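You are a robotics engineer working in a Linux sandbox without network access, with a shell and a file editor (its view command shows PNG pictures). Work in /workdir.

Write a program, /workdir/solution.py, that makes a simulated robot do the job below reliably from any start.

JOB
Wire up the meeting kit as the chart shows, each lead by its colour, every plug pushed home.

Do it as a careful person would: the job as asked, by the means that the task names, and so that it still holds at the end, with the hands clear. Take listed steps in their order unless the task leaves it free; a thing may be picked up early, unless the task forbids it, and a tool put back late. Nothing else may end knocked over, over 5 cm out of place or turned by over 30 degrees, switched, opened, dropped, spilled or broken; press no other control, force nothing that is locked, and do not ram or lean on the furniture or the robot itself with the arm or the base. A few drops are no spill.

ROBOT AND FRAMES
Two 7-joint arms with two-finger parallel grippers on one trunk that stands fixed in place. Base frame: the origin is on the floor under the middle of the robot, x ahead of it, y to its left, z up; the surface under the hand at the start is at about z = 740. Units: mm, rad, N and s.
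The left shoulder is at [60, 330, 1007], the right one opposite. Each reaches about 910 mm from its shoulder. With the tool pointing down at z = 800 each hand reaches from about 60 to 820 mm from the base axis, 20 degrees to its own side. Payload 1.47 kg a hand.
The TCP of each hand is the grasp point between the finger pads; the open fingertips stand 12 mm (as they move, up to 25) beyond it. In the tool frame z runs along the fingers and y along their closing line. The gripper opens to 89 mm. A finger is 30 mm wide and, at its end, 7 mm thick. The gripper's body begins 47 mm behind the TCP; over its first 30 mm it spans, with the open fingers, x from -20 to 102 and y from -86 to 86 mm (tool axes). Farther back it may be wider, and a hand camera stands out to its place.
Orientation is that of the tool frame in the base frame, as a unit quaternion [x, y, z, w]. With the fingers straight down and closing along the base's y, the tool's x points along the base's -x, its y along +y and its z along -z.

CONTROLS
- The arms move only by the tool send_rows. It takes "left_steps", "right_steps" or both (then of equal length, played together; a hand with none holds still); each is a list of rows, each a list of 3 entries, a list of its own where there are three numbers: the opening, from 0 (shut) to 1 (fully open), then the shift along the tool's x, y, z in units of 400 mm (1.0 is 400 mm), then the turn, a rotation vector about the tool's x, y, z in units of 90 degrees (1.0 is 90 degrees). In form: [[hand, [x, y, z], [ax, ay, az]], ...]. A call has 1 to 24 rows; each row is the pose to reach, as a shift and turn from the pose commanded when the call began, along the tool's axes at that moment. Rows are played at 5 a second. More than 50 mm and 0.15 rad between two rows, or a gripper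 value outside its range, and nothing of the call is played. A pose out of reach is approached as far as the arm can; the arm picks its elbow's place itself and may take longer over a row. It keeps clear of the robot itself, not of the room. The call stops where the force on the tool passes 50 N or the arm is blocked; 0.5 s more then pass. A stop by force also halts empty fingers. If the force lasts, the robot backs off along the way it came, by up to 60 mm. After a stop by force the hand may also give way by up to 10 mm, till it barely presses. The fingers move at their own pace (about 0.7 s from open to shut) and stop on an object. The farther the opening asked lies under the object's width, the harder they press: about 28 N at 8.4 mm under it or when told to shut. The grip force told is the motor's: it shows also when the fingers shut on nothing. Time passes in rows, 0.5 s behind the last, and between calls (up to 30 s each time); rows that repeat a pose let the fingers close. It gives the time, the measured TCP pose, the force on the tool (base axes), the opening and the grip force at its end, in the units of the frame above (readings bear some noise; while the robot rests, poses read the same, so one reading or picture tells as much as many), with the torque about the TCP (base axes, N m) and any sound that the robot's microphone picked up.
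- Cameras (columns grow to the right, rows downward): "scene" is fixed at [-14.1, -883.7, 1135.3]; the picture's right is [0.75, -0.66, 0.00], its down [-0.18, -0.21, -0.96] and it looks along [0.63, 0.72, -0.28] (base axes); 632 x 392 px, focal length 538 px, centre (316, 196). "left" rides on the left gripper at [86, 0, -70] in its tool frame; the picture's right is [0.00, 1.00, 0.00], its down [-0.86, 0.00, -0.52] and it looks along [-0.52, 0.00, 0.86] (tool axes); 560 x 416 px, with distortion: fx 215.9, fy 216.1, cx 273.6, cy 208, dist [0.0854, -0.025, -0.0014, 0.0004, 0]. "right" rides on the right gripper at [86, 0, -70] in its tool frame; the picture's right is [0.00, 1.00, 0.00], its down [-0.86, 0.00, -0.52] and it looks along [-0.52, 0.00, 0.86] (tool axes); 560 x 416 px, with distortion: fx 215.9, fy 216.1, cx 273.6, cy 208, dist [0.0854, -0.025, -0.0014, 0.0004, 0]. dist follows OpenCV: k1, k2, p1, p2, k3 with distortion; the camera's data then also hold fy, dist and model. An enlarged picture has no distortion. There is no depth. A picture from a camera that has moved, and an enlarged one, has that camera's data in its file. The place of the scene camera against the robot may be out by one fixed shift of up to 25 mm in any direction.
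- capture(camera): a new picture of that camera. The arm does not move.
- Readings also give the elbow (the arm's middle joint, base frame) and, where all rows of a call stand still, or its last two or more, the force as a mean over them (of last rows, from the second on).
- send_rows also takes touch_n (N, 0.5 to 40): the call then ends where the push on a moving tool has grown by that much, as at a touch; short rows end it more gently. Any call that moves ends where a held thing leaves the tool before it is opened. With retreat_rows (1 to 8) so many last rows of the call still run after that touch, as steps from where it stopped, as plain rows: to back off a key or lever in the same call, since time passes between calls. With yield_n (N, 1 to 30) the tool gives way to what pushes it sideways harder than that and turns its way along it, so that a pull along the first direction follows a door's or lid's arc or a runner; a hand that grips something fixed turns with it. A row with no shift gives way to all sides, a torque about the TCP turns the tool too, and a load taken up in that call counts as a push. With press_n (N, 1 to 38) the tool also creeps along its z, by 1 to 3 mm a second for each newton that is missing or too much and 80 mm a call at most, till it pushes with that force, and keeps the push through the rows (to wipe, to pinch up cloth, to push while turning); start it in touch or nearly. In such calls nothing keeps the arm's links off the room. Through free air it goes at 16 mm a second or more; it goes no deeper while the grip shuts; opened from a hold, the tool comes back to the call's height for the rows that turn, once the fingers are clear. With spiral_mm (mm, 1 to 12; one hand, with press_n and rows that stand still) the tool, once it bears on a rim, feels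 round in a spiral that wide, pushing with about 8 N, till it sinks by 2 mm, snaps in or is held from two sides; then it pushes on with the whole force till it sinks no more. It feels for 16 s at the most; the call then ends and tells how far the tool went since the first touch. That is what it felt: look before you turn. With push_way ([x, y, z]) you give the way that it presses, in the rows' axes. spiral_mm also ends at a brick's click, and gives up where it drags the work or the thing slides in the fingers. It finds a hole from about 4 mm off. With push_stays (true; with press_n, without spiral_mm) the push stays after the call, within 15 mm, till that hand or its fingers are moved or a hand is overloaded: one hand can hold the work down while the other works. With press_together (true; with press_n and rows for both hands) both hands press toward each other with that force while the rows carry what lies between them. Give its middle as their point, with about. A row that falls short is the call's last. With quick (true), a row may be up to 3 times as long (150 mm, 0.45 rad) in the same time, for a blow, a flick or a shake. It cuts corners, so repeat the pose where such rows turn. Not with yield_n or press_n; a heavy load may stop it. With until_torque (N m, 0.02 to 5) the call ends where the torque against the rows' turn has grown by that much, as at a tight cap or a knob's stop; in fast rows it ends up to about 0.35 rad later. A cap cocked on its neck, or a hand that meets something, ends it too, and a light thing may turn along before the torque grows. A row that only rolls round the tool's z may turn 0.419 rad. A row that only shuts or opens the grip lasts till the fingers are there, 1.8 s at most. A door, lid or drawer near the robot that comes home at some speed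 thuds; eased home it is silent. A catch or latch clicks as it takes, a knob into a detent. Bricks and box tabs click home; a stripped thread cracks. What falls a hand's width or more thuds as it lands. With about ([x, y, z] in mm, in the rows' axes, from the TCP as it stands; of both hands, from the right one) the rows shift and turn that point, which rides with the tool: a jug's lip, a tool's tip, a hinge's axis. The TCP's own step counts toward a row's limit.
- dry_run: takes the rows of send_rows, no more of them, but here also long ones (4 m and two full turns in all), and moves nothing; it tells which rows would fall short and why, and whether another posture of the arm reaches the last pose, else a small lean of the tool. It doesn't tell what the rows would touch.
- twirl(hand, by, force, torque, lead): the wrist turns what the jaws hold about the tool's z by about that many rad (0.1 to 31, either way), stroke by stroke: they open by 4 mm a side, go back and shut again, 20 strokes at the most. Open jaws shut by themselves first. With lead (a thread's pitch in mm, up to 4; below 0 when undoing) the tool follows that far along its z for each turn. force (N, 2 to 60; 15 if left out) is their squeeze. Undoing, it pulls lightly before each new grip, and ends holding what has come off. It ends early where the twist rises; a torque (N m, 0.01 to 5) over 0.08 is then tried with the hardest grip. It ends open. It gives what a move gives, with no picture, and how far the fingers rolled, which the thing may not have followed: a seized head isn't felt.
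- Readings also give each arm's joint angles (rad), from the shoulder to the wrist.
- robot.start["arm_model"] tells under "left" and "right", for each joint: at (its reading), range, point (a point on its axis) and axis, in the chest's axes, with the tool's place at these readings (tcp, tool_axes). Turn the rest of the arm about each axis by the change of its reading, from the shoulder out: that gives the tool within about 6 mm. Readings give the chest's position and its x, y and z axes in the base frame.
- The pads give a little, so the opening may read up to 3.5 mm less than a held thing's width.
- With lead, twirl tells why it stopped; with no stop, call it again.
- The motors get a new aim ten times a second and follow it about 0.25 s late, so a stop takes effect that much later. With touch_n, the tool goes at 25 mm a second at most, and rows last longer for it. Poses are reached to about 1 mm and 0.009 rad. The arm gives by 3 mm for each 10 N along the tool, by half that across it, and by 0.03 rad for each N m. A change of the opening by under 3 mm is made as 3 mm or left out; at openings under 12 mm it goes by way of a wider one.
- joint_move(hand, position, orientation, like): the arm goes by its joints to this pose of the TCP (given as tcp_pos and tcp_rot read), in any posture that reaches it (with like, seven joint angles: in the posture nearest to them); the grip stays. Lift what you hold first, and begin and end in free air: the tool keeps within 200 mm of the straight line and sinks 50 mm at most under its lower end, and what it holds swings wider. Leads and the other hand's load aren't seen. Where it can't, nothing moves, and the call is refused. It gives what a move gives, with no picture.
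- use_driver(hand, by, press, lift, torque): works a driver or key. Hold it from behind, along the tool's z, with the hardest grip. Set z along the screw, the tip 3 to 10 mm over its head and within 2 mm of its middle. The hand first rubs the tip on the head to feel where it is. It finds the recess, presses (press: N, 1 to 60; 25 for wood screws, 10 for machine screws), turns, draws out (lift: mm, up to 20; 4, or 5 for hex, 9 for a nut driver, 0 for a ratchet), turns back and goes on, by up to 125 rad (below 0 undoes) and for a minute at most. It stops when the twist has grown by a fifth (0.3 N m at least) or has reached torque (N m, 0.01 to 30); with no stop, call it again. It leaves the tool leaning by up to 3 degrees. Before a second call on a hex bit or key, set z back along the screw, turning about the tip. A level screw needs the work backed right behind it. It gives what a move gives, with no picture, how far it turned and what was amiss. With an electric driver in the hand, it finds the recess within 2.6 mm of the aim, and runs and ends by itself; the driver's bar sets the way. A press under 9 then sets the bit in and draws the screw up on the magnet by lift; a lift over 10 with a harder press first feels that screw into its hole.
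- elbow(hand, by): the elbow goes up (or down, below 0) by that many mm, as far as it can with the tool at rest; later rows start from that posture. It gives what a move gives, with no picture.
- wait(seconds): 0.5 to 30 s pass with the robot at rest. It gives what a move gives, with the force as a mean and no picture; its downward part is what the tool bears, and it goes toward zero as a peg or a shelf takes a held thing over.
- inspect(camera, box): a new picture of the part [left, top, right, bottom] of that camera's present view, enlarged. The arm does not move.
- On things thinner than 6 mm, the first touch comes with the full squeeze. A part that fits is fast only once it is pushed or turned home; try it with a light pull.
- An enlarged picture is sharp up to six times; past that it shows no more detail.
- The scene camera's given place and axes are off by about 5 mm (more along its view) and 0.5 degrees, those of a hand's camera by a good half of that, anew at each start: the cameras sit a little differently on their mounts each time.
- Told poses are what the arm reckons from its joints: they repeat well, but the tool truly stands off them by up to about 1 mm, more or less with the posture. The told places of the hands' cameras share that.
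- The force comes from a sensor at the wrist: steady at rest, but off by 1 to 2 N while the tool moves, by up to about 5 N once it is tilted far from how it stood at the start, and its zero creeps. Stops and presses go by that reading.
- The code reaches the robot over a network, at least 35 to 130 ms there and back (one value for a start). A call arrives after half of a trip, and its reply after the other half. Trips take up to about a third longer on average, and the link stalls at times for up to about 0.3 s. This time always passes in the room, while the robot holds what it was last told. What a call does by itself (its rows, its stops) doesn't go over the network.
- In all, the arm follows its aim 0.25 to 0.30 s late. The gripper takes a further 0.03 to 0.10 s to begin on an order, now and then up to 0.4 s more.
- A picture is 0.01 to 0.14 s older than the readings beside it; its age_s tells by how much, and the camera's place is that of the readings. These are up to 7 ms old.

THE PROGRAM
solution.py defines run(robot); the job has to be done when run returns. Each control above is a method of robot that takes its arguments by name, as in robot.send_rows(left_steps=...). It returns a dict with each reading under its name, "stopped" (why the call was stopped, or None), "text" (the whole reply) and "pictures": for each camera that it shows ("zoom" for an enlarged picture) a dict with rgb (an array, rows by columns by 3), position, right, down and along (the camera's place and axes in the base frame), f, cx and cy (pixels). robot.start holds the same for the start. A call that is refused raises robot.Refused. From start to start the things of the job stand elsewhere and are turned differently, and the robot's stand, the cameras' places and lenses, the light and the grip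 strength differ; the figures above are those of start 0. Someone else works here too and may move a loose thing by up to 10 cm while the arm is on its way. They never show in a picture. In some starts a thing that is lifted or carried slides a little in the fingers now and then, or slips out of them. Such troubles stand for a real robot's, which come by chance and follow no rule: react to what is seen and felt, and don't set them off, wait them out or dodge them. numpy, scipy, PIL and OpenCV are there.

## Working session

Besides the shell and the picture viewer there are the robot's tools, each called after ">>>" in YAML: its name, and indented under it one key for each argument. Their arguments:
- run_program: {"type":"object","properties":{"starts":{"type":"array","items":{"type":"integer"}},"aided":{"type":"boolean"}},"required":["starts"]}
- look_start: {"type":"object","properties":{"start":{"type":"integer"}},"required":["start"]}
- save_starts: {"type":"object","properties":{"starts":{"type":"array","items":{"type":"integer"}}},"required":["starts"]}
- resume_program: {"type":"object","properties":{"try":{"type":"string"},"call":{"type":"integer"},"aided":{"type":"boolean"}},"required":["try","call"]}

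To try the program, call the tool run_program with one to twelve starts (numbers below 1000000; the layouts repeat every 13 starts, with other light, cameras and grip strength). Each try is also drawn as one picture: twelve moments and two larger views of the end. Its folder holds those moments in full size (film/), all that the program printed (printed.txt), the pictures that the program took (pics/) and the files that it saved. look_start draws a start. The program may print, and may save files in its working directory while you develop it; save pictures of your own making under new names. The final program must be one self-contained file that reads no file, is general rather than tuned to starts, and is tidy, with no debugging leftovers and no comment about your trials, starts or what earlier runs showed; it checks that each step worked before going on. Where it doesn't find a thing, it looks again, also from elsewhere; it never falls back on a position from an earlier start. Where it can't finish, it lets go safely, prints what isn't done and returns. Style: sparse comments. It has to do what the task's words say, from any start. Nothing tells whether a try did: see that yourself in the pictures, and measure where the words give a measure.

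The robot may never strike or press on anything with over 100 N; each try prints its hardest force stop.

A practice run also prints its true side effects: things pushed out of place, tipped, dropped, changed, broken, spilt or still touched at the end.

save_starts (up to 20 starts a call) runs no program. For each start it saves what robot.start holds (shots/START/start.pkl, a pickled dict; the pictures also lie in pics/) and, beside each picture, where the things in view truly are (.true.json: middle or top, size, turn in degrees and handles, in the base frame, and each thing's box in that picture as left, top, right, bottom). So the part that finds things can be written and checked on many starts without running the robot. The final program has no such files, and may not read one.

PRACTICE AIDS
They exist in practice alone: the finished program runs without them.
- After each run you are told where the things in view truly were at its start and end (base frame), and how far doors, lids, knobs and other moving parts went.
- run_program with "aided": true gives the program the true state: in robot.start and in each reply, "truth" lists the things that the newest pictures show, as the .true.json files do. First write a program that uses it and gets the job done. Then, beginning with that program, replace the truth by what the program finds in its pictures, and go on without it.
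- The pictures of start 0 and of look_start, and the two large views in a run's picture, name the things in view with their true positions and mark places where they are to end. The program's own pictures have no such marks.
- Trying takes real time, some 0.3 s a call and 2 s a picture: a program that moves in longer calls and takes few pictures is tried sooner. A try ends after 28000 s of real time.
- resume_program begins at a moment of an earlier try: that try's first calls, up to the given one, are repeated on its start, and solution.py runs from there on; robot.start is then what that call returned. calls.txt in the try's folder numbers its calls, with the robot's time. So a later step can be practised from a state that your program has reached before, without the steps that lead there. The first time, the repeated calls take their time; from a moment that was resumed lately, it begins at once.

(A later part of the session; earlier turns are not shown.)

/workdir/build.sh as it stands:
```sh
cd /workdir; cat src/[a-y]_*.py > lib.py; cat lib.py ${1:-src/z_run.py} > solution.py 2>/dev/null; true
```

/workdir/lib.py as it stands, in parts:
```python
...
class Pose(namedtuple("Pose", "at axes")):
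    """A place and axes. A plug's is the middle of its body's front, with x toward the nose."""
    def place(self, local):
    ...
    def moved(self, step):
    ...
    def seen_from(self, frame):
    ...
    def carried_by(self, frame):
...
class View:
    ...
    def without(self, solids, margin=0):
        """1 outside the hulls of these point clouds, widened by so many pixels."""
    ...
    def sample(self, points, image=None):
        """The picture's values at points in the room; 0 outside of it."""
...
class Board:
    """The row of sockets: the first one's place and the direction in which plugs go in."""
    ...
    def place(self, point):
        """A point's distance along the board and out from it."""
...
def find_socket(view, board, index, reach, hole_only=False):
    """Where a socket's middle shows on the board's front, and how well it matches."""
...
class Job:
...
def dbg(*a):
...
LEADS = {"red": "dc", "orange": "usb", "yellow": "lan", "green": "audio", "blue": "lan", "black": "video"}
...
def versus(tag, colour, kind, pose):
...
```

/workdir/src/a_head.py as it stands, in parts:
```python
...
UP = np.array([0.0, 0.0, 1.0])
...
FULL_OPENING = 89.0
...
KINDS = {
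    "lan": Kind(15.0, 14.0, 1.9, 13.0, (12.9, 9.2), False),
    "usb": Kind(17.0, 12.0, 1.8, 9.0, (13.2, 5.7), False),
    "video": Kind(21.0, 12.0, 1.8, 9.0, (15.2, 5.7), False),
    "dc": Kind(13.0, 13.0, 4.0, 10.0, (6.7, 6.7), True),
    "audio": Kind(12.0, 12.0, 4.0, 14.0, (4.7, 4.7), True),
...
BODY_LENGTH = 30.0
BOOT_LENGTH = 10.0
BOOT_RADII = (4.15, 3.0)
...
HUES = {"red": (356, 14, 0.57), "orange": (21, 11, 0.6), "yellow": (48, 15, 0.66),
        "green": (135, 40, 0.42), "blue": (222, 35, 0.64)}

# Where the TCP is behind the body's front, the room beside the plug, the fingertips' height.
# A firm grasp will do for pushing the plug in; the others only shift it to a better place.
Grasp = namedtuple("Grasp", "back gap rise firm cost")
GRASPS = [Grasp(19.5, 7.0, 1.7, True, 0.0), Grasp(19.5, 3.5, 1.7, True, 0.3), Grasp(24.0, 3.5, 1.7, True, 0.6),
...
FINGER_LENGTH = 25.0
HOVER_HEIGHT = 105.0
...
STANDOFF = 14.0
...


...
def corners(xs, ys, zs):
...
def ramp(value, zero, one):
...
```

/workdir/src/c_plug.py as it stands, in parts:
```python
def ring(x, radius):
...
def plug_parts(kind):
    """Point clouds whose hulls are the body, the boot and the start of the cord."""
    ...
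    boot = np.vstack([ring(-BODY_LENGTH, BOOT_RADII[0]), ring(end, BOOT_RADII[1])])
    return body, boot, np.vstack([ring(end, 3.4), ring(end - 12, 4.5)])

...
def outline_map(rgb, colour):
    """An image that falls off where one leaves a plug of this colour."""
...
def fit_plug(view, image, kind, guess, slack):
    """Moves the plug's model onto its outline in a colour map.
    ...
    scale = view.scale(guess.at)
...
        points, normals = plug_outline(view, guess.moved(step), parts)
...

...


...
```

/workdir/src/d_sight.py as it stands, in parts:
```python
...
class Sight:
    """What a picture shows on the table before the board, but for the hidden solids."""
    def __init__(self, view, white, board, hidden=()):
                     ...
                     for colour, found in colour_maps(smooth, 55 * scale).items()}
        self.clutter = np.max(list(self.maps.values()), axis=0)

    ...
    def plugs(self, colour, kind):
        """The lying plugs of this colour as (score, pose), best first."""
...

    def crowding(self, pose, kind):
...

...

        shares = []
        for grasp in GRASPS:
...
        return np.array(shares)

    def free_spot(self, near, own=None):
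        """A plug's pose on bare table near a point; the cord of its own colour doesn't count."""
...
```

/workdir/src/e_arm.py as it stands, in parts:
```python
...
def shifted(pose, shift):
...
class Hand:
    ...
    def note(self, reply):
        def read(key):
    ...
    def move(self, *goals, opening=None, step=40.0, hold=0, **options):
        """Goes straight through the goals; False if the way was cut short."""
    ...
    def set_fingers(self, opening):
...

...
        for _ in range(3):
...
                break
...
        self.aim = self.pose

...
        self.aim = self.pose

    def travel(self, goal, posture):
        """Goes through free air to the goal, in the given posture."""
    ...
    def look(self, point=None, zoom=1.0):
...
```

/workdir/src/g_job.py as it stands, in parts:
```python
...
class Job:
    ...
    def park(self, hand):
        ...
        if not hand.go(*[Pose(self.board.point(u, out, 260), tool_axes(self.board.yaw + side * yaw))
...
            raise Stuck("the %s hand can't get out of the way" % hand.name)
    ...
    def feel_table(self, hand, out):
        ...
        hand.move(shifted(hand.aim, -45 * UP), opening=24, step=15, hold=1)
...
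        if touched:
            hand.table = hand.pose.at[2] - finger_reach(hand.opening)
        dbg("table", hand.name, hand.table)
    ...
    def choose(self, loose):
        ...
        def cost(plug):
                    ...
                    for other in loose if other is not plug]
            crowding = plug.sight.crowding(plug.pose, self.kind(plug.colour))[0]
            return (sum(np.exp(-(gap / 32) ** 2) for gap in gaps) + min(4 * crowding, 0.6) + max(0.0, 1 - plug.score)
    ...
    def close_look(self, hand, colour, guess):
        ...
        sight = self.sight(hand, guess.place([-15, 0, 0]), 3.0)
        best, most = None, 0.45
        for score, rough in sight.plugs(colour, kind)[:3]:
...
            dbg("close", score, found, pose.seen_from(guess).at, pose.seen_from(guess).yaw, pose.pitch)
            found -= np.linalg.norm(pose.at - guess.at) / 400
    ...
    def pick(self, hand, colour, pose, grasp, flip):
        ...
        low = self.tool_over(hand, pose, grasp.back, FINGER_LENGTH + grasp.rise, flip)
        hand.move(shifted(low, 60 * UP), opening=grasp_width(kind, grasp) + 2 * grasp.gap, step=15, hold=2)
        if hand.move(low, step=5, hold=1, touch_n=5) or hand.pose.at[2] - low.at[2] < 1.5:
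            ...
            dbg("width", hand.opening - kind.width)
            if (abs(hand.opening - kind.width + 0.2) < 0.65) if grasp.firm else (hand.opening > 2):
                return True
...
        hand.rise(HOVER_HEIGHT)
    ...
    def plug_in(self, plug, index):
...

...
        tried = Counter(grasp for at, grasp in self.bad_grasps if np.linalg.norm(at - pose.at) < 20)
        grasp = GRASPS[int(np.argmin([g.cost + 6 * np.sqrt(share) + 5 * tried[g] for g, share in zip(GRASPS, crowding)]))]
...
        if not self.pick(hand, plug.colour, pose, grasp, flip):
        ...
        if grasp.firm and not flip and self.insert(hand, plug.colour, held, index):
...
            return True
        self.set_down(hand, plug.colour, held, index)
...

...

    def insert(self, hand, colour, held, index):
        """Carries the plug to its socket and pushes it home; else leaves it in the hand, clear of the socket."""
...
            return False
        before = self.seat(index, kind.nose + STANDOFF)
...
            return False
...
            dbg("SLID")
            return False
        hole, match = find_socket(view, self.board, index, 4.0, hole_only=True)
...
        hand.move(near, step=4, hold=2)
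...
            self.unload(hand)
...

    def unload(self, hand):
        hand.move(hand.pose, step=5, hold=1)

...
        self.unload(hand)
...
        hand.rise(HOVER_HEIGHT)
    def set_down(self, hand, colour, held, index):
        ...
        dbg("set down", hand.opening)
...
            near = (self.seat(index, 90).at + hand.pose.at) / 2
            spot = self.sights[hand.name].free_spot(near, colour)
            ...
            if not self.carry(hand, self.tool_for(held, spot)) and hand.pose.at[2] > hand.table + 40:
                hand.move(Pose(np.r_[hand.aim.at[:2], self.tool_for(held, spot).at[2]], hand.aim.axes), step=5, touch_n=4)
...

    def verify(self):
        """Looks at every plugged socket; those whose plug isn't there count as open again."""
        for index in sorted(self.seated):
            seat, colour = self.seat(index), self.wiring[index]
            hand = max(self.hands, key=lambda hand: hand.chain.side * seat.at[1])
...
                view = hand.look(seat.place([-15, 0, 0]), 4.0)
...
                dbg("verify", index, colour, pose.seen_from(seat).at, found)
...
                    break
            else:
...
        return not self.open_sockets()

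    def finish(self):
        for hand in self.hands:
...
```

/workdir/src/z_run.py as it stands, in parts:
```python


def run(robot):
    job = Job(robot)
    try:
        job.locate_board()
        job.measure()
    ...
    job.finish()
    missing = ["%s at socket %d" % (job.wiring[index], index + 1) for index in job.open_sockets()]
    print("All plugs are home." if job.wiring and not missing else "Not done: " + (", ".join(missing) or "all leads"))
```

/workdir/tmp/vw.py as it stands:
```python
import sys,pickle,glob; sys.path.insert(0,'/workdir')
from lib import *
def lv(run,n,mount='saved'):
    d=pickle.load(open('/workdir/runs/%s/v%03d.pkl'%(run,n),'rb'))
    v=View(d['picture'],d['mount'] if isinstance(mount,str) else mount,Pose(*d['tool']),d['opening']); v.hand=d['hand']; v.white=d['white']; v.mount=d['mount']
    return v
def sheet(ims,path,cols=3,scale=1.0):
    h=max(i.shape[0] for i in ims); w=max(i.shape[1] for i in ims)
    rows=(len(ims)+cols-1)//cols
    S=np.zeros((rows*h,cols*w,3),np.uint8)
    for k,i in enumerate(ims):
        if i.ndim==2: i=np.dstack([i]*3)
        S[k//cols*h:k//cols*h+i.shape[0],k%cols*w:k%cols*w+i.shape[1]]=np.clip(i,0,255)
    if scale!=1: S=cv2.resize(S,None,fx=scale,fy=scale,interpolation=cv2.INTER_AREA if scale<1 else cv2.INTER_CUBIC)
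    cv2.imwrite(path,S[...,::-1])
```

>>> run_program:
  starts: [0]
  aided: true

```text
start 0: the program ran to its end; ended at 180 s after 145 calls; force stops 0; side effects: none; picture: runs/009_start0/film.png
truly, at the start (base frame, mm): red lead middle [456.0, 88.0, 742.0]; red plug middle [579.0, 273.0, 746.0], turned -90.0 degrees; red plug middle [577.0, -97.0, 746.0], turned -90.0 degrees; blue lead middle [383.0, 104.0, 741.0]; blue plug middle [490.0, 229.0, 748.0], turned -90.0 degrees; blue plug middle [470.0, -30.0, 747.0], turned -93.0 degrees; yellow lead middle [515.0, 183.0, 742.0]; yellow plug middle [598.0, 233.0, 747.0], turned -105.0 degrees; yellow plug middle [562.0, 98.0, 747.0], turned -105.0 degrees; green lead middle [446.0, -314.0, 742.0]; green plug middle [574.0, -132.0, 746.0], turned -91.0 degrees; green plug middle [566.0, -502.0, 746.0], turned -91.0 degrees; orange lead middle [467.0, -309.0, 742.0]; orange plug middle [542.0, -169.0, 746.0], turned -81.0 degrees; orange plug middle [581.0, -421.0, 746.0], turned -81.0 degrees; black lead middle [547.0, -308.0, 742.0]
truly, at the end (base frame, mm): red lead middle [456.0, 88.0, 742.0]; red plug middle [579.0, 273.0, 746.0], turned -90.0 degrees; red plug middle [577.0, -97.0, 746.0], turned -90.0 degrees; blue lead middle [383.0, 104.0, 741.0]; blue plug middle [490.0, 229.0, 748.0], turned -90.0 degrees; blue plug middle [470.0, -30.0, 747.0], turned -93.0 degrees; yellow lead middle [515.0, 183.0, 742.0]; yellow plug middle [598.0, 233.0, 747.0], turned -105.0 degrees; yellow plug middle [562.0, 98.0, 747.0], turned -105.0 degrees; green lead middle [483.0, -289.0, 746.0]; green plug middle [636.0, -90.0, 769.0], turned -90.0 degrees; green plug middle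 [566.0, -501.0, 746.0], turned -98.0 degrees; orange lead middle [514.0, -297.0, 749.0]; orange plug middle [634.0, -174.0, 769.0], turned -90.0 degrees; orange plug middle [581.0, -421.0, 746.0], turned -84.0 degrees; black lead middle [547.0, -308.0, 742.0]
ight 151.9 [616.  -86.9 787.9] F [-13.1  -2.1   4. ] o 12.0 j7 -2.714 el -243.0  
RESULT green 2.2 0 [ 4.31  2.9  -1.1 ] [-13.1  -2.1   4. ] 
   right 153.3 [611.5 -87.1 788.9] F [ 0.1  0.2 -0.5] o 12.0 j7 -2.714 el -245.0  
OFFSET green -1.3 0
   right 154.5 [611.9 -90.2 788.8] F [ 0.1  0.3 -0.1] o 12.0 j7 -2.717 el -246.2  
   right 155.3 [612.  -91.7 788.6] F [0.2 0.3 0.1] o 12.0 j7 -2.724 el -246.1  
   right 156.2 [611.2 -90.6 789.6] F [0.1 0.  0.1] o 12.0 j7 -2.716 el -245.9  
   right 157.1 [611.9 -91.6 788.8] F [-0.1  0.1 -0.3] o 12.0 j7 -2.721 el -246.9  
   right 158.9 [620.7 -90.2 789.2] F [-4.8  1.5  1.1] o 12.0 j7 -2.728 el -246.0  
RESULT green -1.3 0 [ 9.01 -0.4   0.2 ] [-4.8  1.5  1.1] 
   right 160.3 [611.8 -90.8 789.8] F [ 0.2  0.1 -0.4] o 12.0 j7 -2.717 el -247.0  
OFFSET green -2.2 0
   right 161.5 [611.2 -91.9 789.3] F [-0.1  0.2 -0.6] o 12.0 j7 -2.717 el -247.8  
   right 162.3 [612.4 -91.8 788.5] F [-0.4 -0.1 -0.2] o 12.0 j7 -2.716 el -247.1  
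   right 163.1 [611.6 -91.7 789.3] F [0.  0.2 0. ] o 12.0 j7 -2.717 el -248.1  
   right 164.2 [611.3 -92.6 789.4] F [ 0.7  0.2 -0.2] o 12.0 j7 -2.71 el -247.0  
   right 166.0 [620.3 -90.  788.8] F [-4.7  2.6  0.3] o 12.0 j7 -2.719 el -246.1  
RESULT green -2.2 0 [ 8.61 -0.2  -0.2 ] [-4.7  2.6  0.3] 
   right 167.4 [612.  -91.9 788.4] F [ 0.1 -0.1 -0.2] o 12.0 j7 -2.716 el -249.0  
   right 168.6 [614.1 -87.3 791.5] F [-0.1  0.   0. ] o 12.0 j7 -2.71 el -247.0  
   right 169.4 [613.3 -88.1 791.3] F [-0.1  0.   0.1] o 12.0 j7 -2.7 el -246.0  
   right 170.2 [614.4 -87.5 791.4] F [ 0.   0.1 -0.4] o 12.0 j7 -2.717 el -247.9  
   right 171.0 [613.3 -88.4 792.4] F [ 0.2  0.  -0.4] o 12.0 j7 -2.704 el -246.9  
   right 176.9 [629.4 -89.8 790. ] F [-1.2  0.  -0.2] o 12.0 j7 -2.733 el -246.9 heard: snap stopped in row 4 (right hand): it sank and bears again, or is held from two sides; the commanded pose is now the measured one
SPIRAL [17.71  0.    1.  ] ['time: 176.9', "right joints allow a turn about the tool's z of: [6.283, -0.698]", 'the right tool went since the first touch: [13.5, -2.8, -1.2]', 'heard: snap', 'stopped in row 4 (right hand): it sank and bears again, or is held from two sides; the commanded pose is now the measured one']
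   pic 2 right 656
   right 178.0 [629.4 -89.8 790. ] F [-1.1 -0.1 -0.4] o 12.0 j7 -2.735 el -247.1  
   right 179.0 [629.4 -89.8 790.1] F [-0.1  0.2  0.1] o 22.0 j7 -2.735 el -247.1  
   right 180.2 [629.7 -90.8 844.7] F [0.1 0.1 0.4] o 22.0 j7 -2.733 el -252.9
```

```bash
cd /workdir; grep -hE 'RESULT|SPIRAL' $(ls -d runs/*_start0 | tail -1)/printed.txt | cut -c1-600
```

```text
RESULT orange 0 1 [8.05 0.1  0.01] [-7.5 -1.2  3.1] 
RESULT orange 0 1.8 [7.45 0.3  1.01] [-9.4 -1.4  2.4] 
RESULT orange 0 2.6 [8.35 0.1  1.31] [-8.  -0.8  0.4] 
RESULT orange 0 -1 [ 5.25 -0.1  -0.49] [-13.7  -3.5   6.7] 
RESULT orange 0 -1.8 [ 5.25  0.8  -3.79] [-11.5  -1.9   2.9] 
RESULT orange 0 -2.6 [ 5.35 -0.3  -1.59] [-13.6  -3.1   6.5] 
RESULT orange 1.3 0 [7.65 0.2  0.31] [-9.2 -1.7  2.7] 
RESULT orange 2.2 0 [ 5.15  2.7  -1.79] [-13.   -1.4   3.6] 
RESULT orange -1.3 0 [ 8.25 -0.5   0.01] [-7.7 -0.2  4.6] 
RESULT orange -2.2 0 [ 5.25 -2.1  -1.59] [-11.9  -0.3   3.8] 
SPIRAL [14.75 -0.1   1.51] ['time: 88.5', "right joints allow a turn about the tool's z of: [6.283, -0.698]", 'the right tool went since the first touch: [9.7, -2.6, 0.5]', 'heard: snap', 'stopped in row 4 (right hand): it sank and bears again, or is held from two sides; the commanded pose is now the measured one']
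RESULT green 0 1 [ 8.81 -0.1  -0.  ] [-4.7 -1.1  0.4] 
RESULT green 0 1.8 [8.81 0.   0.2 ] [-4.5  0.1 -1.5] 
RESULT green 0 2.6 [ 8.41 -0.2  -0.  ] [-3.4  0.  -2.5] 
RESULT green 0 -1 [9.31 0.   0.2 ] [-4.6 -1.4  3.4] 
RESULT green 0 -1.8 [ 4.51 -0.3  -1.4 ] [-15.3  -3.    6.7] 
RESULT green 0 -2.6 [ 4.71  0.5  -1.5 ] [-14.3  -3.7   7.4] 
RESULT green 1.3 0 [ 5.51  1.4  -0.2 ] [-14.   -4.    6.1] 
RESULT green 2.2 0 [ 4.31  2.9  -1.1 ] [-13.1  -2.1   4. ] 
RESULT green -1.3 0 [ 9.01 -0.4   0.2 ] [-4.8  1.5  1.1] 
RESULT green -2.2 0 [ 8.61 -0.2  -0.2 ] [-4.7  2.6  0.3] 
SPIRAL [17.71  0.    1.  ] ['time: 176.9', "right joints allow a turn about the tool's z of: [6.283, -0.698]", 'the right tool went since the first touch: [13.5, -2.8, -1.2]', 'heard: snap', 'stopped in row 4 (right hand): it sank and bears again, or is held from two sides; the commanded pose is now the measured one']
```

```bash
cd /workdir; python - <<'EOF'
def sub(path, pairs):
    s=open(path).read()
    for a,b in pairs:
        assert s.count(a)==1,(path,a,s.count(a))
        s=s.replace(a,b)
    open(path,'w').write(s)
def between_(path,a,b,new):
    s=open(path).read(); i=s.index(a); j=s.index(b,i) if b else len(s)
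    open(path,'w').write(s[:i]+new+s[j:])

between_('src/a_head.py','# Where the TCP is behind','FINGER_LENGTH','''# Where the TCP is behind the body's front, the room beside the plug, the fingertips' height.
# A firm grasp will do for pushing the plug in; the others only shift it to a better place.
Grasp = namedtuple("Grasp", "back gap rise firm cost")
GRASPS = [Grasp(19.5, 7.0, 1.7, True, 0.0), Grasp(19.5, 3.5, 1.7, True, 0.3), Grasp(24.0, 3.5, 1.7, True, 0.6),
          Grasp(17.0, 4.0, 6.5, False, 1.3), Grasp(34.0, 4.0, 1.7, False, 1.1), Grasp(5.0, 4.0, 1.7, False, 1.4),
          Grasp(48.0, 3.5, 1.0, False, 1.7), Grasp(-7.0, 3.5, 1.7, False, 2.0), Grasp(60.0, 5.0, 0.8, False, 2.4)]
''')
sub('src/a_head.py',[("MOST_PUSH = 40.0\n","MOST_PUSH = 42.0\nAIM_HIGH = 0.7\n")])

s=open('src/c_plug.py').read()
s+='''

def best_fit(view, rgb, colour, kind, guess, slack, shifts):
    """The best of the fits that begin at these shifts along the plug, since its nose can pass for its body."""
    image = outline_map(rgb, colour)
    fits = [fit_plug(view, image, kind, guess.moved(np.r_[shift, np.zeros(5)]), slack) for shift in shifts]
    return max(fits, key=lambda fit: fit[1])


def grasp_width(kind, grasp):
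    """The width of what comes between the fingers: the body, else the boot, else the cord."""
    front = grasp.back - 15
    return kind.width if front < BODY_LENGTH else 2 * BOOT_RADII[0] if front < BODY_LENGTH + BOOT_LENGTH else 5.0
'''
s=s.replace(", start=None):","):").replace("    step = np.zeros(6) if start is None else np.array(start, float)\n    found = 0.0\n","    step, found = np.zeros(6), 0.0\n")
s=s.replace("slack, reaches=(3.0, 2.0, 1.2, 0.8, 0.6, 0.6)):","slack):").replace("for reach in reaches:","for reach in (3.0, 2.0, 1.2, 0.8, 0.6, 0.6):")
s=s.replace("ring(end - 12, 4.5)","ring(end - 12, 4.5)")
open('src/c_plug.py','w').write(s)

between_('src/d_sight.py','    def crowding','    def free_spot','''    def crowding(self, pose, kind):
        """For each grasp, the share of its fingers' landing place that other things take up."""
        scale = self.view.scale(pose.at)
        cord = np.vstack([ring(-50, 4.0), ring(-76, 5.5)]) - [0, 0, kind.height / 2 - 3]
        own = [pose.place(part) for part in plug_parts(kind) + (cord, corners((0, kind.nose), (-7, 7), (-3, 3)))]
        others = self.clutter * self.view.without(own, 1 + 1.2 * scale)
        tall = cv2.morphologyEx(others, cv2.MORPH_OPEN, cv2.getStructuringElement(cv2.MORPH_ELLIPSE,
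                                                                                  (int(8 * scale) | 1,) * 2))

        def share(image, xs, ys, height):
            sides = [pose.place(corners(xs, side * ys, [height - kind.height / 2])) for side in (-1, 1)]
            return sum((self.view.sample(side, image) > 0.5).mean() for side in sides)

        shares = []
        for grasp in GRASPS:
            xs = np.arange(-15, 16, 1.5) - grasp.back
            ys = grasp_width(kind, grasp) / 2 + np.arange(1.5, grasp.gap + 8.5)
            edge = pose.place(corners(xs[[0, -1]], (-ys[-1], ys[-1]), [0]))
            on_board = self.board.place(edge)[:, 1].min() < 8
            cords = share(others, xs, ys, 3) * (1.0 if grasp.rise < 3 else 0.15)
            shares.append(cords + 2 * share(tall, xs, ys, 8) + on_board)
        return np.array(shares)

''')

between_('src/e_arm.py','    def trim','    def travel','''    def trim(self, goal):
        """Takes up what the arm misses of a goal that it was sent to, in free air."""
        for _ in range(3):
            miss = goal.at - self.pose.at
            if np.linalg.norm(miss[1:]) < 0.5:
                break
            self.move(shifted(self.aim, 0.6 * miss * [0, 1, 1]), hold=1)
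        self.aim = self.pose

    def feel_round(self, way, force):
        """Presses along the way and searches in a spiral for the hole."""
        rows = [[self.grip / FULL_OPENING, [0, 0, 0], [0, 0, 0]]] * 4
        self.note(self.robot.send_rows(**{self.name + "_steps": rows}, press_n=force, spiral_mm=5,
                                       push_way=(way @ self.aim.axes).tolist()))
        self.aim = self.pose

''')

sub('src/g_job.py',[
('''        touched = not hand.move(shifted(hand.aim, -70 * UP), step=3, touch_n=3)
        if touched:
''','''        rest = hand.force
        if not hand.move(shifted(hand.aim, -70 * UP), step=3, touch_n=3):
            hand.move(shifted(hand.aim, -3 * UP), hold=2)
        touched = hand.force[2] - rest[2] > 1.5
        if touched:
'''),
('''for out, yaw in ((150, 0.0), (150, 0.15), (150, 0.3), (110, -0.3))]):''','''for out, yaw in ((150, 0.0), (150, 0.15), (150, -0.15), (150, -0.3), (110, 0.3))]):'''),
('''crowding = plug.sight.crowding(plug.pose, self.kind(plug.colour))[0][0]''','''crowding = plug.sight.crowding(plug.pose, self.kind(plug.colour))[0]'''),
('''        image = outline_map(sight.rgb, colour)
        best, most = None, 0.45
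        for score, rough in sight.plugs(colour, kind)[:3]:
            pose, found = fit_plug(sight.view, image, kind, rough, (3, 3, 0.4, 0.03, 0.04, 0.15))
''','''        best, most = None, 0.45
        for score, rough in sight.plugs(colour, kind)[:3]:
            pose, found = best_fit(sight.view, sight.rgb, colour, kind, rough, (3, 3, 0.4, 0.03, 0.04, 0.15), (0, -5, -10, 5))
'''),
('''opening=kind.width + 2 * grasp.gap, step=15, hold=2)''','''opening=grasp_width(kind, grasp) + 2 * grasp.gap, step=15, hold=2)'''),
('''(hand.opening > 4):
                return True
            hand.set_fingers(max(hand.opening, kind.width) + 2 * grasp.gap)''','''(hand.opening > 2):
                return True
            hand.set_fingers(hand.opening + 2 * grasp.gap + 4)'''),
('''        crowding, under_nose = sight.crowding(pose, kind)''','''        crowding = sight.crowding(pose, kind)'''),
('''[g.cost + 25 * share + 1.5 * tried[g] for''','''[g.cost + 6 * np.sqrt(share) + 5 * tried[g] for'''),
('''dbg("grasp", grasp, crowding, under_nose)''','''dbg("grasp", GRASPS.index(grasp), crowding)'''),
('''        if hand.opening > 4:
            near''','''        if hand.opening > 2:
            near'''),
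('''        hand.set_fingers(kind.width + 10)''','''        hand.set_fingers(max(hand.opening + 10, 14))'''),
('''    def let_go(self, hand, kind):''','''    def let_go(self, hand):'''),
('''            self.let_go(hand, kind)
            return True''','''            self.let_go(hand)
            return True'''),
('''touch_n=4)
        self.let_go(hand, kind)''','''touch_n=4)
        self.let_go(hand)'''),
])
between_('src/g_job.py','    def in_hand','    def unload','''    def in_hand(self, hand, colour, held):
        """A picture of the plug in the fingers, its pose there, and how well that matches."""
        guess = held.carried_by(hand.pose)
        view = hand.look(guess.place([-5, 0, 0]), 3.5)
        pose, found = best_fit(view, view.rgb / hand.white, colour, self.kind(colour), guess,
                               (3, 1.5, 0.1, 0.01, 0.005, 0.02), (0, -5, -10, 5))
        versus("held", colour, self.kind(colour), guess)
        dbg("in hand", pose.seen_from(guess).at, found)
        return view, pose.seen_from(hand.pose), found

    def insert(self, hand, colour, held, index):
        """Carries the plug to its socket and pushes it home; else leaves it in the hand, clear of the socket."""
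        kind, inward, socket = self.kind(colour), self.board.inward, self.board.socket(index)
        _, first, first_found = self.in_hand(hand, colour, held)
        if -first.at[0] < 16.0:
            return False
        before = self.seat(index, kind.nose + STANDOFF)
        before = self.tool_for(held, shifted(before, UP * (hand.table - self.board.table + AIM_HIGH)))
        if not self.carry(hand, before):
            return False
        view, second, found = self.in_hand(hand, colour, held)
        if abs(second.at[0] - first.at[0]) > 1.8 or found < first_found - 0.25:
            dbg("SLID")
            return False
        hole, match = find_socket(view, self.board, index, 4.0, hole_only=True)
        offset = (hole if match > 0.6 else socket) - second.carried_by(hand.pose).at
        shift = (offset @ self.board.along) * self.board.along + (offset @ inward - kind.nose - 5) * inward
        near = Pose(np.r_[(hand.pose.at + shift)[:2], before.at[2]], before.axes)
        dbg("hole", hole - socket, match, "shift", shift)
        hand.move(near, step=4, hold=2)
        hand.trim(near)
        rest, width = hand.force, hand.opening
        home = self.push(hand, rest, 7.0)
        if not home and abs(hand.opening - width) < 1.5:
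            dbg("SPIRAL")
            self.unload(hand)
            hand.move(near, step=4, hold=1)
            hand.feel_round(inward, 20)
            home = "snap" in hand.heard
            if (hand.pose.at - near.at) @ inward > 7 or home:
                home = self.push(hand, rest, 2.5, inside=True)
        if not home:
            self.unload(hand)
            hand.move(shifted(hand.aim, inward * ((before.at - hand.aim.at) @ inward)), step=4)
        return home

    def push(self, hand, rest, first_step, inside=False):
        """Pushes by small steps, giving way sideways, until the plug clicks or the force is too much."""
        inward, width = self.board.inward, hand.opening
        clicked, touch, step = inside and "snap" in hand.heard, None, first_step * inward
        for _ in range(30):
            hand.move(shifted(hand.aim, step), step=3, hold=2)
            if clicked:
                return True
            force, depth = hand.force - rest, hand.pose.at @ inward
            push = -force @ inward
            clicked = "snap" in hand.heard
            if touch is None and push > 3:
                touch = depth
            inside = inside or (touch is not None and depth - touch > 1.5)
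            if push > (MOST_PUSH if inside else 20) or hand.stopped or abs(hand.opening - width) > 1.5:
                return clicked
            step = (1.5 if clicked else 2.5) * inward + inside * np.clip(0.15 * (force + push * inward), -1, 1)
        return False

''')
between_('src/g_job.py','    def verify','    def finish','''    def verify(self):
        """Looks at every plugged socket; those whose plug isn't there count as open again."""
        for index in sorted(self.seated):
            seat, colour = self.seat(index), self.wiring[index]
            hand = max(self.hands, key=lambda hand: hand.chain.side * seat.at[1])
            for again in (False, True):
                if again or hand.name in self.parked or abs(hand.pose.at[1] - seat.at[1]) > 100:
                    self.station(hand, hand.chain.side * (seat.at[1] - 70 * (not again)), 30, 120, 0.1)
                view = hand.look(seat.place([-15, 0, 0]), 4.0)
                pose, found = best_fit(view, view.rgb / hand.white, colour, self.kind(colour), seat,
                                       (3, 2, 0.3, 0.01, 0.01, 0.02), (0, -5))
                dbg("verify", index, colour, pose.seen_from(seat).at, found)
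                if found > 0.35 and np.linalg.norm(pose.at - seat.at) < 4.5:
                    break
            else:
                self.seated.remove(index)
        return not self.open_sockets()

''')
EOF
bash build.sh; cd tmp; python - <<'EOF'
from t_fit import *
run='008_start0'; b=Board([651.19,304.34,769],-0.0013)
for t in parse(run)[:16]:
    K=KINDS[LEADS[t['colour']]]; v=lv(run,t['hover']); S=Sight(v,v.white,b)
    sc,rough=S.plugs(t['colour'],K)[0]
    p,f=best_fit(v,S.rgb,t['colour'],K,rough,(3,3,0.4,0.03,0.04,0.15),(0,-5,-10,5))
    c=S.crowding(p,K)
    print(t['colour'],t['hover'],p.seen_from(rough).at,'%.2f'%f,c,np.argmin([g.cost+6*np.sqrt(s) for g,s in zip(GRASPS,c)]))
EOF
```

```text
yellow 14 [ 0.93 -0.55 -0.17] 0.98 [0.   0.   0.   0.   0.   0.   0.01 0.   0.  ] 0
blue 19 [-7.81 -0.9  -0.17] 1.00 [0.01 0.01 0.01 0.   0.   0.26 0.02 0.47 0.06] 0
blue 24 [-8.35 -0.91 -0.24] 1.00 [0.   0.   0.   0.   0.   0.   0.29 0.   0.24] 0
green 29 [ 0.35 -0.3  -0.15] 0.94 [0. 0. 0. 0. 0. 0. 0. 0. 0.] 0
blue 34 [-0.78 -0.23 -0.12] 1.00 [0.16 0.21 0.18 0.03 0.1  0.14 0.05 0.04 0.  ] 3
red 37 [ 0.83  0.69 -0.16] 0.80 [0. 0. 0. 0. 0. 0. 0. 0. 0.] 0
green 42 [ 0.21 -0.63 -0.15] 1.00 [0. 0. 0. 0. 0. 0. 0. 0. 0.] 0
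orange 47 [-1.47 -0.67 -0.2 ] 0.95 [0.   0.   0.   0.   0.   0.   0.04 0.   0.21] 0
black 52 [-6.69  1.44 -0.31] 0.96 [0.   0.   0.   0.   0.   0.   0.06 1.03 0.  ] 0
orange 57 [ 0.56  1.   -0.2 ] 0.95 [0.   0.   0.   0.   0.   0.   0.03 0.   0.  ] 0
black 62 [-0.01 -0.29 -0.13] 0.73 [0.   0.   0.   0.   0.   0.   0.02 0.   0.  ] 0
black 67 [-0.69 -0.55 -0.32] 0.94 [0.   0.   0.   0.   0.   0.   0.08 0.   0.01] 0
blue 72 [-1.95  1.19 -0.24] 1.00 [0.12 0.15 0.13 0.02 0.08 0.09 0.06 0.02 0.  ] 0
yellow 77 [ 0.11  0.73 -0.16] 0.91 [1.48 1.34 1.73 0.56 2.06 0.45 0.99 0.03 0.15] 7
red 80 [ 0.8   0.02 -0.23] 0.98 [1.7  1.62 1.42 1.04 0.9  1.77 0.1  1.08 0.01] 8
yellow 83 [-0.93 -0.55 -0.11] 0.91 [1.51 1.42 1.81 0.59 2.19 0.5  1.2  0.1  0.23] 7
```

```bash
cd /workdir; python - <<'EOF'
s=open('src/d_sight.py').read()
s=s.replace('''        self.clutter = np.max(list(self.maps.values()), axis=0)''','''        self.clutter = np.max([ramp(self.maps["black"], 0.7, 1.0)] + [self.maps[colour] for colour in HUES], axis=0)''')
open('src/d_sight.py','w').write(s)
s=open('src/z_run.py').read()
s=s.replace('''    job = Job(robot)
''','''    job = Job(robot)
    sys.stdout = Tee()
''').replace('''    print("All plugs''','''    sys.stdout = sys.stdout.old
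    print("All plugs''')
open('src/z_run.py','w').write(s)
s=open('src/y_dbg.py').read()
s+='''

import sys


class Tee:
    def __init__(self):
        self.old, self.f = sys.stdout, open("log.txt", "w", buffering=1)

    def write(self, t):
        self.f.write(t)

    def flush(self):
        self.f.flush()
'''
open('src/y_dbg.py','w').write(s)
EOF
bash build.sh; python -c "import solution"; cat > tmp/sm.sh <<'EOF'
# compact summary of a run's log
for r in "$@"; do echo "## $r"; python3 - "$r" <<'PY'
import sys,re
line=''
t='0'
for l in open('/workdir/runs/%s/log.txt'%sys.argv[1]):
    l=l.rstrip()
    m=re.match(r'\s+(left|right) ([\d.]+) \[',l)
    if m:
        t=m.group(2)
        if 'stopped' in l: line+=' STOP'
        h=re.search(r'heard: (\w+)',l)
        if h: line+=' <%s %s>'%(h.group(1),re.search(r'F \[\s*(\S+)',l).group(1))
        continue
    w=l.split()
    if not w or w[0] in('costs','TRUTH'): continue
    if w[0]=='pic': pic=w[1]; continue
    if l.startswith('=== TAKE'): print(line); line='%6s %s %s'%(t,w[2],w[3])
    elif w[0]=='plan': line+=' %s%s'%(w[1][0].upper(),'f' if w[2]=='True' else '')+('!' if w[3]=='inf' else '')
    elif w[0]=='close':
        if 'p'+pic not in line.split(): line+=' p%s c%s/%s'%(pic,w[1][:4],w[2][:4])
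    elif w[0]=='grasp': line+=' g'+w[1]
    elif w[0]=='width': line+=' w'+w[1]
    elif l.startswith('in hand'): x=re.findall(r'-?[\d.]+',l); line+=' h%s/%s'%(x[0],x[3][:4])
    elif w[0]=='hole': x=re.findall(r'-?\d[\d.]*',l); line+=' o(%s,%s,%s)'%(x[1],x[2],x[3][:4])
    elif w[0]=='survey':
        if w[1]!='0': line+=' survey'+w[1]
    elif w[0]=='verify': x=re.findall(r'-?\d[\d.]*',l); line+=('\n' if x[0]=='0' else '')+' v%s:%s/%s'%(x[0],x[1],x[4][:4])
    elif w[0]=='calib': line+=' '+' '.join(w[:3])
    elif w[0]=='chart': line+=' chart'+('OK' if len(w)>5 else 'NO')
    elif l.startswith('=== SETBACK'): line+=' SETBACK'
    else: line+=' '+l.strip()[:150]
print(line,'end',t)
PY
done
EOF
```

```text
(no output)
```

>>> run_program:
  starts: [1,2,3,4]
  aided: true

```text
start 1: the program ran to its end; ended at 552 s after 369 calls; force stops 0; side effects: none; picture: runs/010_start1/film.png
truly, at the start (base frame, mm): red lead middle [376.0, 165.0, 742.0]; red plug middle [535.0, 321.0, 746.0], turned -102.0 degrees; red plug middle [457.0, -41.0, 746.0], turned -102.0 degrees; blue lead middle [410.0, 101.0, 743.0]; blue plug middle [453.0, 255.0, 747.0], turned -68.0 degrees; blue plug middle [547.0, 18.0, 747.0], turned -68.0 degrees; yellow lead middle [452.0, 189.0, 742.0]; yellow plug middle [536.0, 237.0, 747.0], turned -106.0 degrees; yellow plug middle [497.0, 103.0, 747.0], turned -106.0 degrees; green lead middle [414.0, -311.0, 743.0]; green plug middle [564.0, -148.0, 746.0], turned -98.0 degrees; green plug middle [506.0, -513.0, 746.0], turned -100.0 degrees; orange lead middle [409.0, -288.0, 743.0]; orange plug middle [539.0, -193.0, 746.0], turned -106.0 degrees; orange plug middle [461.0, -436.0, 746.0], turned -106.0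 degrees; black lead middle [482.0, -318.0, 742.0]
truly, at the end (base frame, mm): red lead middle [458.0, 125.0, 749.0]; red plug middle [585.0, 305.0, 768.0], turned -90.0 degrees; red plug middle [585.0, -48.0, 768.0], turned -90.0 degrees; blue lead middle [473.0, 41.0, 755.0]; blue plug middle [586.0, 96.0, 769.0], turned -90.0 degrees; blue plug middle [586.0, -6.0, 768.0], turned -90.0 degrees; yellow lead middle [511.0, 176.0, 760.0]; yellow plug middle [586.0, 215.0, 768.0], turned -90.0 degrees; yellow plug middle [586.0, 136.0, 768.0], turned -90.0 degrees; green lead middle [465.0, -284.0, 750.0]; green plug middle [587.0, -90.0, 768.0], turned -90.0 degrees; green plug middle [587.0, -470.0, 768.0], turned -90.0 degrees; orange lead middle [479.0, -268.0, 753.0]; orange plug middle [584.0, -174.0, 768.0], turned -90.0 degrees; orange plug middle [584.0, -362.0, 768.0], turned -90.0 degrees; black lead middle [516.0, -195.0, 763.0]
   left 0.0 [ 435.9  154.5 1041.6] F [0. 0. 0.] o 88.8 j7 -2.66 el 350.0  
   right 0.0 [ 421.3 -191.6 1051.4] F [0. 0. 0.] o 88.8 j7 -2.419 el -450.1  
All plugs are home.

start 2: the program ran to its end; ended at 667 s after 433 calls; force stops 0; side effects: none; picture: runs/010_start2/film.png
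truly, at the start (base frame, mm): red lead middle [426.0, 192.0, 726.0]; red plug middle [562.0, 363.0, 746.0], turned -92.0 degrees; red plug middle [528.0, -4.0, 748.0], turned -97.0 degrees; blue lead middle [549.0, 218.0, 743.0]; blue plug middle [662.0, 335.0, 747.0], turned -94.0 degrees; blue plug middle [633.0, 86.0, 747.0], turned -94.0 degrees; yellow lead middle [558.0, 226.0, 742.0]; yellow plug middle [653.0, 252.0, 747.0], turned -120.0 degrees; yellow plug middle [582.0, 135.0, 747.0], turned -118.0 degrees; green lead middle [445.0, -329.0, 740.0]; green plug middle [498.0, -112.0, 746.0], turned -70.0 degrees; green plug middle [626.0, -460.0, 746.0], turned -70.0 degrees; orange lead middle [526.0, -293.0, 743.0]; orange plug middle [593.0, -166.0, 746.0], turned -94.0 degrees; orange plug middle [644.0, -413.0, 746.0], turned -87.0 degrees; black lead middle [512.0, -265.0, 744.0]
truly, at the end (base frame, mm): red lead middle [556.0, 179.0, 751.0]; red plug middle [685.0, 355.0, 768.0], turned -90.0 degrees; red plug middle [685.0, 2.0, 768.0], turned -90.0 degrees; blue lead middle [577.0, 90.0, 752.0]; blue plug middle [686.0, 146.0, 768.0], turned -90.0 degrees; blue plug middle [685.0, 44.0, 768.0], turned -90.0 degrees; yellow lead middle [611.0, 226.0, 761.0]; yellow plug middle [686.0, 265.0, 768.0], turned -90.0 degrees; yellow plug middle [686.0, 186.0, 768.0], turned -90.0 degrees; green lead middle [562.0, -233.0, 749.0]; green plug middle [687.0, -40.0, 768.0], turned -90.0 degrees; green plug middle [687.0, -420.0, 768.0], turned -90.0 degrees; orange lead middle [602.0, -222.0, 755.0]; orange plug middle [684.0, -124.0, 768.0], turned -91.0 degrees; orange plug middle [684.0, -312.0, 768.0], turned -89.0 degrees; black lead middle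 [616.0, -145.0, 762.0]
   left 0.0 [ 362.9  148.  1090.2] F [0. 0. 0.] o 88.7 j7 -2.428 el 416.0  
   right 0.0 [ 423.6 -186.4 1008. ] F [0. 0. 0.] o 88.7 j7 -2.426 el -444.0  
All plugs are home.

start 3: the program ran to its end; ended at 647 s after 421 calls; force stops 0; side effects: none; picture: runs/010_start3/film.png
truly, at the start (base frame, mm): red lead middle [213.0, 264.0, 720.0]; red plug middle [305.0, 461.0, 748.0], turned -82.0 degrees; red plug middle [353.0, 97.0, 747.0], turned -84.0 degrees; blue lead middle [282.0, 281.0, 743.0]; blue plug middle [382.0, 407.0, 747.0], turned -91.0 degrees; blue plug middle [377.0, 152.0, 747.0], turned -91.0 degrees; yellow lead middle [359.0, 326.0, 742.0]; yellow plug middle [452.0, 356.0, 747.0], turned -118.0 degrees; yellow plug middle [385.0, 233.0, 747.0], turned -118.0 degrees; green lead middle [249.0, -154.0, 742.0]; green plug middle [408.0, 2.0, 746.0], turned -101.0 degrees; green plug middle [335.0, -360.0, 746.0], turned -101.0 degrees; orange lead middle [317.0, -130.0, 742.0]; orange plug middle [459.0, -58.0, 746.0], turned -116.0 degrees; orange plug middle [346.0, -287.0, 746.0], turned -116.0 degrees; black lead middle [390.0, -167.0, 742.0]
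truly, at the end (base frame, mm): red lead middle [357.0, 278.0, 749.0]; red plug middle [485.0, 455.0, 768.0], turned -90.0 degrees; red plug middle [485.0, 102.0, 768.0], turned -90.0 degrees; blue lead middle [374.0, 189.0, 755.0]; blue plug middle [486.0, 246.0, 769.0], turned -90.0 degrees; blue plug middle [486.0, 144.0, 768.0], turned -89.0 degrees; yellow lead middle [411.0, 325.0, 761.0]; yellow plug middle [486.0, 365.0, 768.0], turned -91.0 degrees; yellow plug middle [486.0, 285.0, 768.0], turned -89.0 degrees; green lead middle [362.0, -128.0, 749.0]; green plug middle [487.0, 60.0, 768.0], turned -90.0 degrees; green plug middle [487.0, -320.0, 768.0], turned -90.0 degrees; orange lead middle [380.0, -116.0, 751.0]; orange plug middle [484.0, -24.0, 767.0], turned -90.0 degrees; orange plug middle [484.0, -212.0, 768.0], turned -90.0 degrees; black lead middle [416.0, -45.0, 762.0]
   left 0.0 [ 378.4  265.8 1064.1] F [0. 0. 0.] o 88.9 j7 -2.679 el 437.9  
   right 0.0 [ 457.   -73.6 1025.4] F [0. 0. 0.] o 88.9 j7 -2.569 el -304.0  
All plugs are home.

start 4: the program ran to its end; ended at 797 s after 507 calls; force stops 0; side effects: none; picture: runs/010_start4/film.png
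truly, at the start (base frame, mm): red lead middle [389.0, 200.0, 734.0]; red plug middle [502.0, 391.0, 746.0], turned -87.0 degrees; red plug middle [520.0, 21.0, 746.0], turned -88.0 degrees; blue lead middle [469.0, 220.0, 743.0]; blue plug middle [587.0, 328.0, 747.0], turned -100.0 degrees; blue plug middle [541.0, 77.0, 747.0], turned -100.0 degrees; yellow lead middle [498.0, 175.0, 742.0]; yellow plug middle [547.0, 259.0, 747.0], turned -77.0 degrees; yellow plug middle [580.0, 123.0, 747.0], turned -77.0 degrees; green lead middle [425.0, -247.0, 742.0]; green plug middle [590.0, -88.0, 746.0], turned -98.0 degrees; green plug middle [512.0, -450.0, 746.0], turned -100.0 degrees; orange lead middle [431.0, -189.0, 745.0]; orange plug middle [476.0, -30.0, 746.0], turned -68.0 degrees; orange plug middle [561.0, -290.0, 746.0], turned -77.0 degrees; black lead middle [519.0, -250.0, 742.0]
truly, at the end (base frame, mm): red lead middle [508.0, 179.0, 748.0]; red plug middle [634.0, 355.0, 767.0], turned -91.0 degrees; red plug middle [635.0, 2.0, 768.0], turned -90.0 degrees; blue lead middle [524.0, 175.0, 747.0]; blue plug middle [593.0, 331.0, 747.0], turned -73.0 degrees; blue plug middle [636.0, 44.0, 768.0], turned -90.0 degrees; yellow lead middle [539.0, 237.0, 751.0]; yellow plug middle [574.0, 311.0, 747.0], turned -83.0 degrees; yellow plug middle [636.0, 186.0, 768.0], turned -90.0 degrees; green lead middle [512.0, -233.0, 749.0]; green plug middle [637.0, -40.0, 768.0], turned -90.0 degrees; green plug middle [637.0, -420.0, 768.0], turned -90.0 degrees; orange lead middle [530.0, -217.0, 754.0]; orange plug middle [634.0, -124.0, 768.0], turned -91.0 degrees; orange plug middle [634.0, -312.0, 769.0], turned -90.0 degrees; black lead middle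 [566.0, -145.0, 760.0]
   left 0.0 [ 398.6  234.7 1085.9] F [0. 0. 0.] o 88.8 j7 -2.751 el 389.1  
   right 0.0 [ 432.7 -164.1 1032. ] F [0. 0. 0.] o 88.8 j7 -2.449 el -417.8  
Not done: yellow at socket 2, blue at socket 4
```

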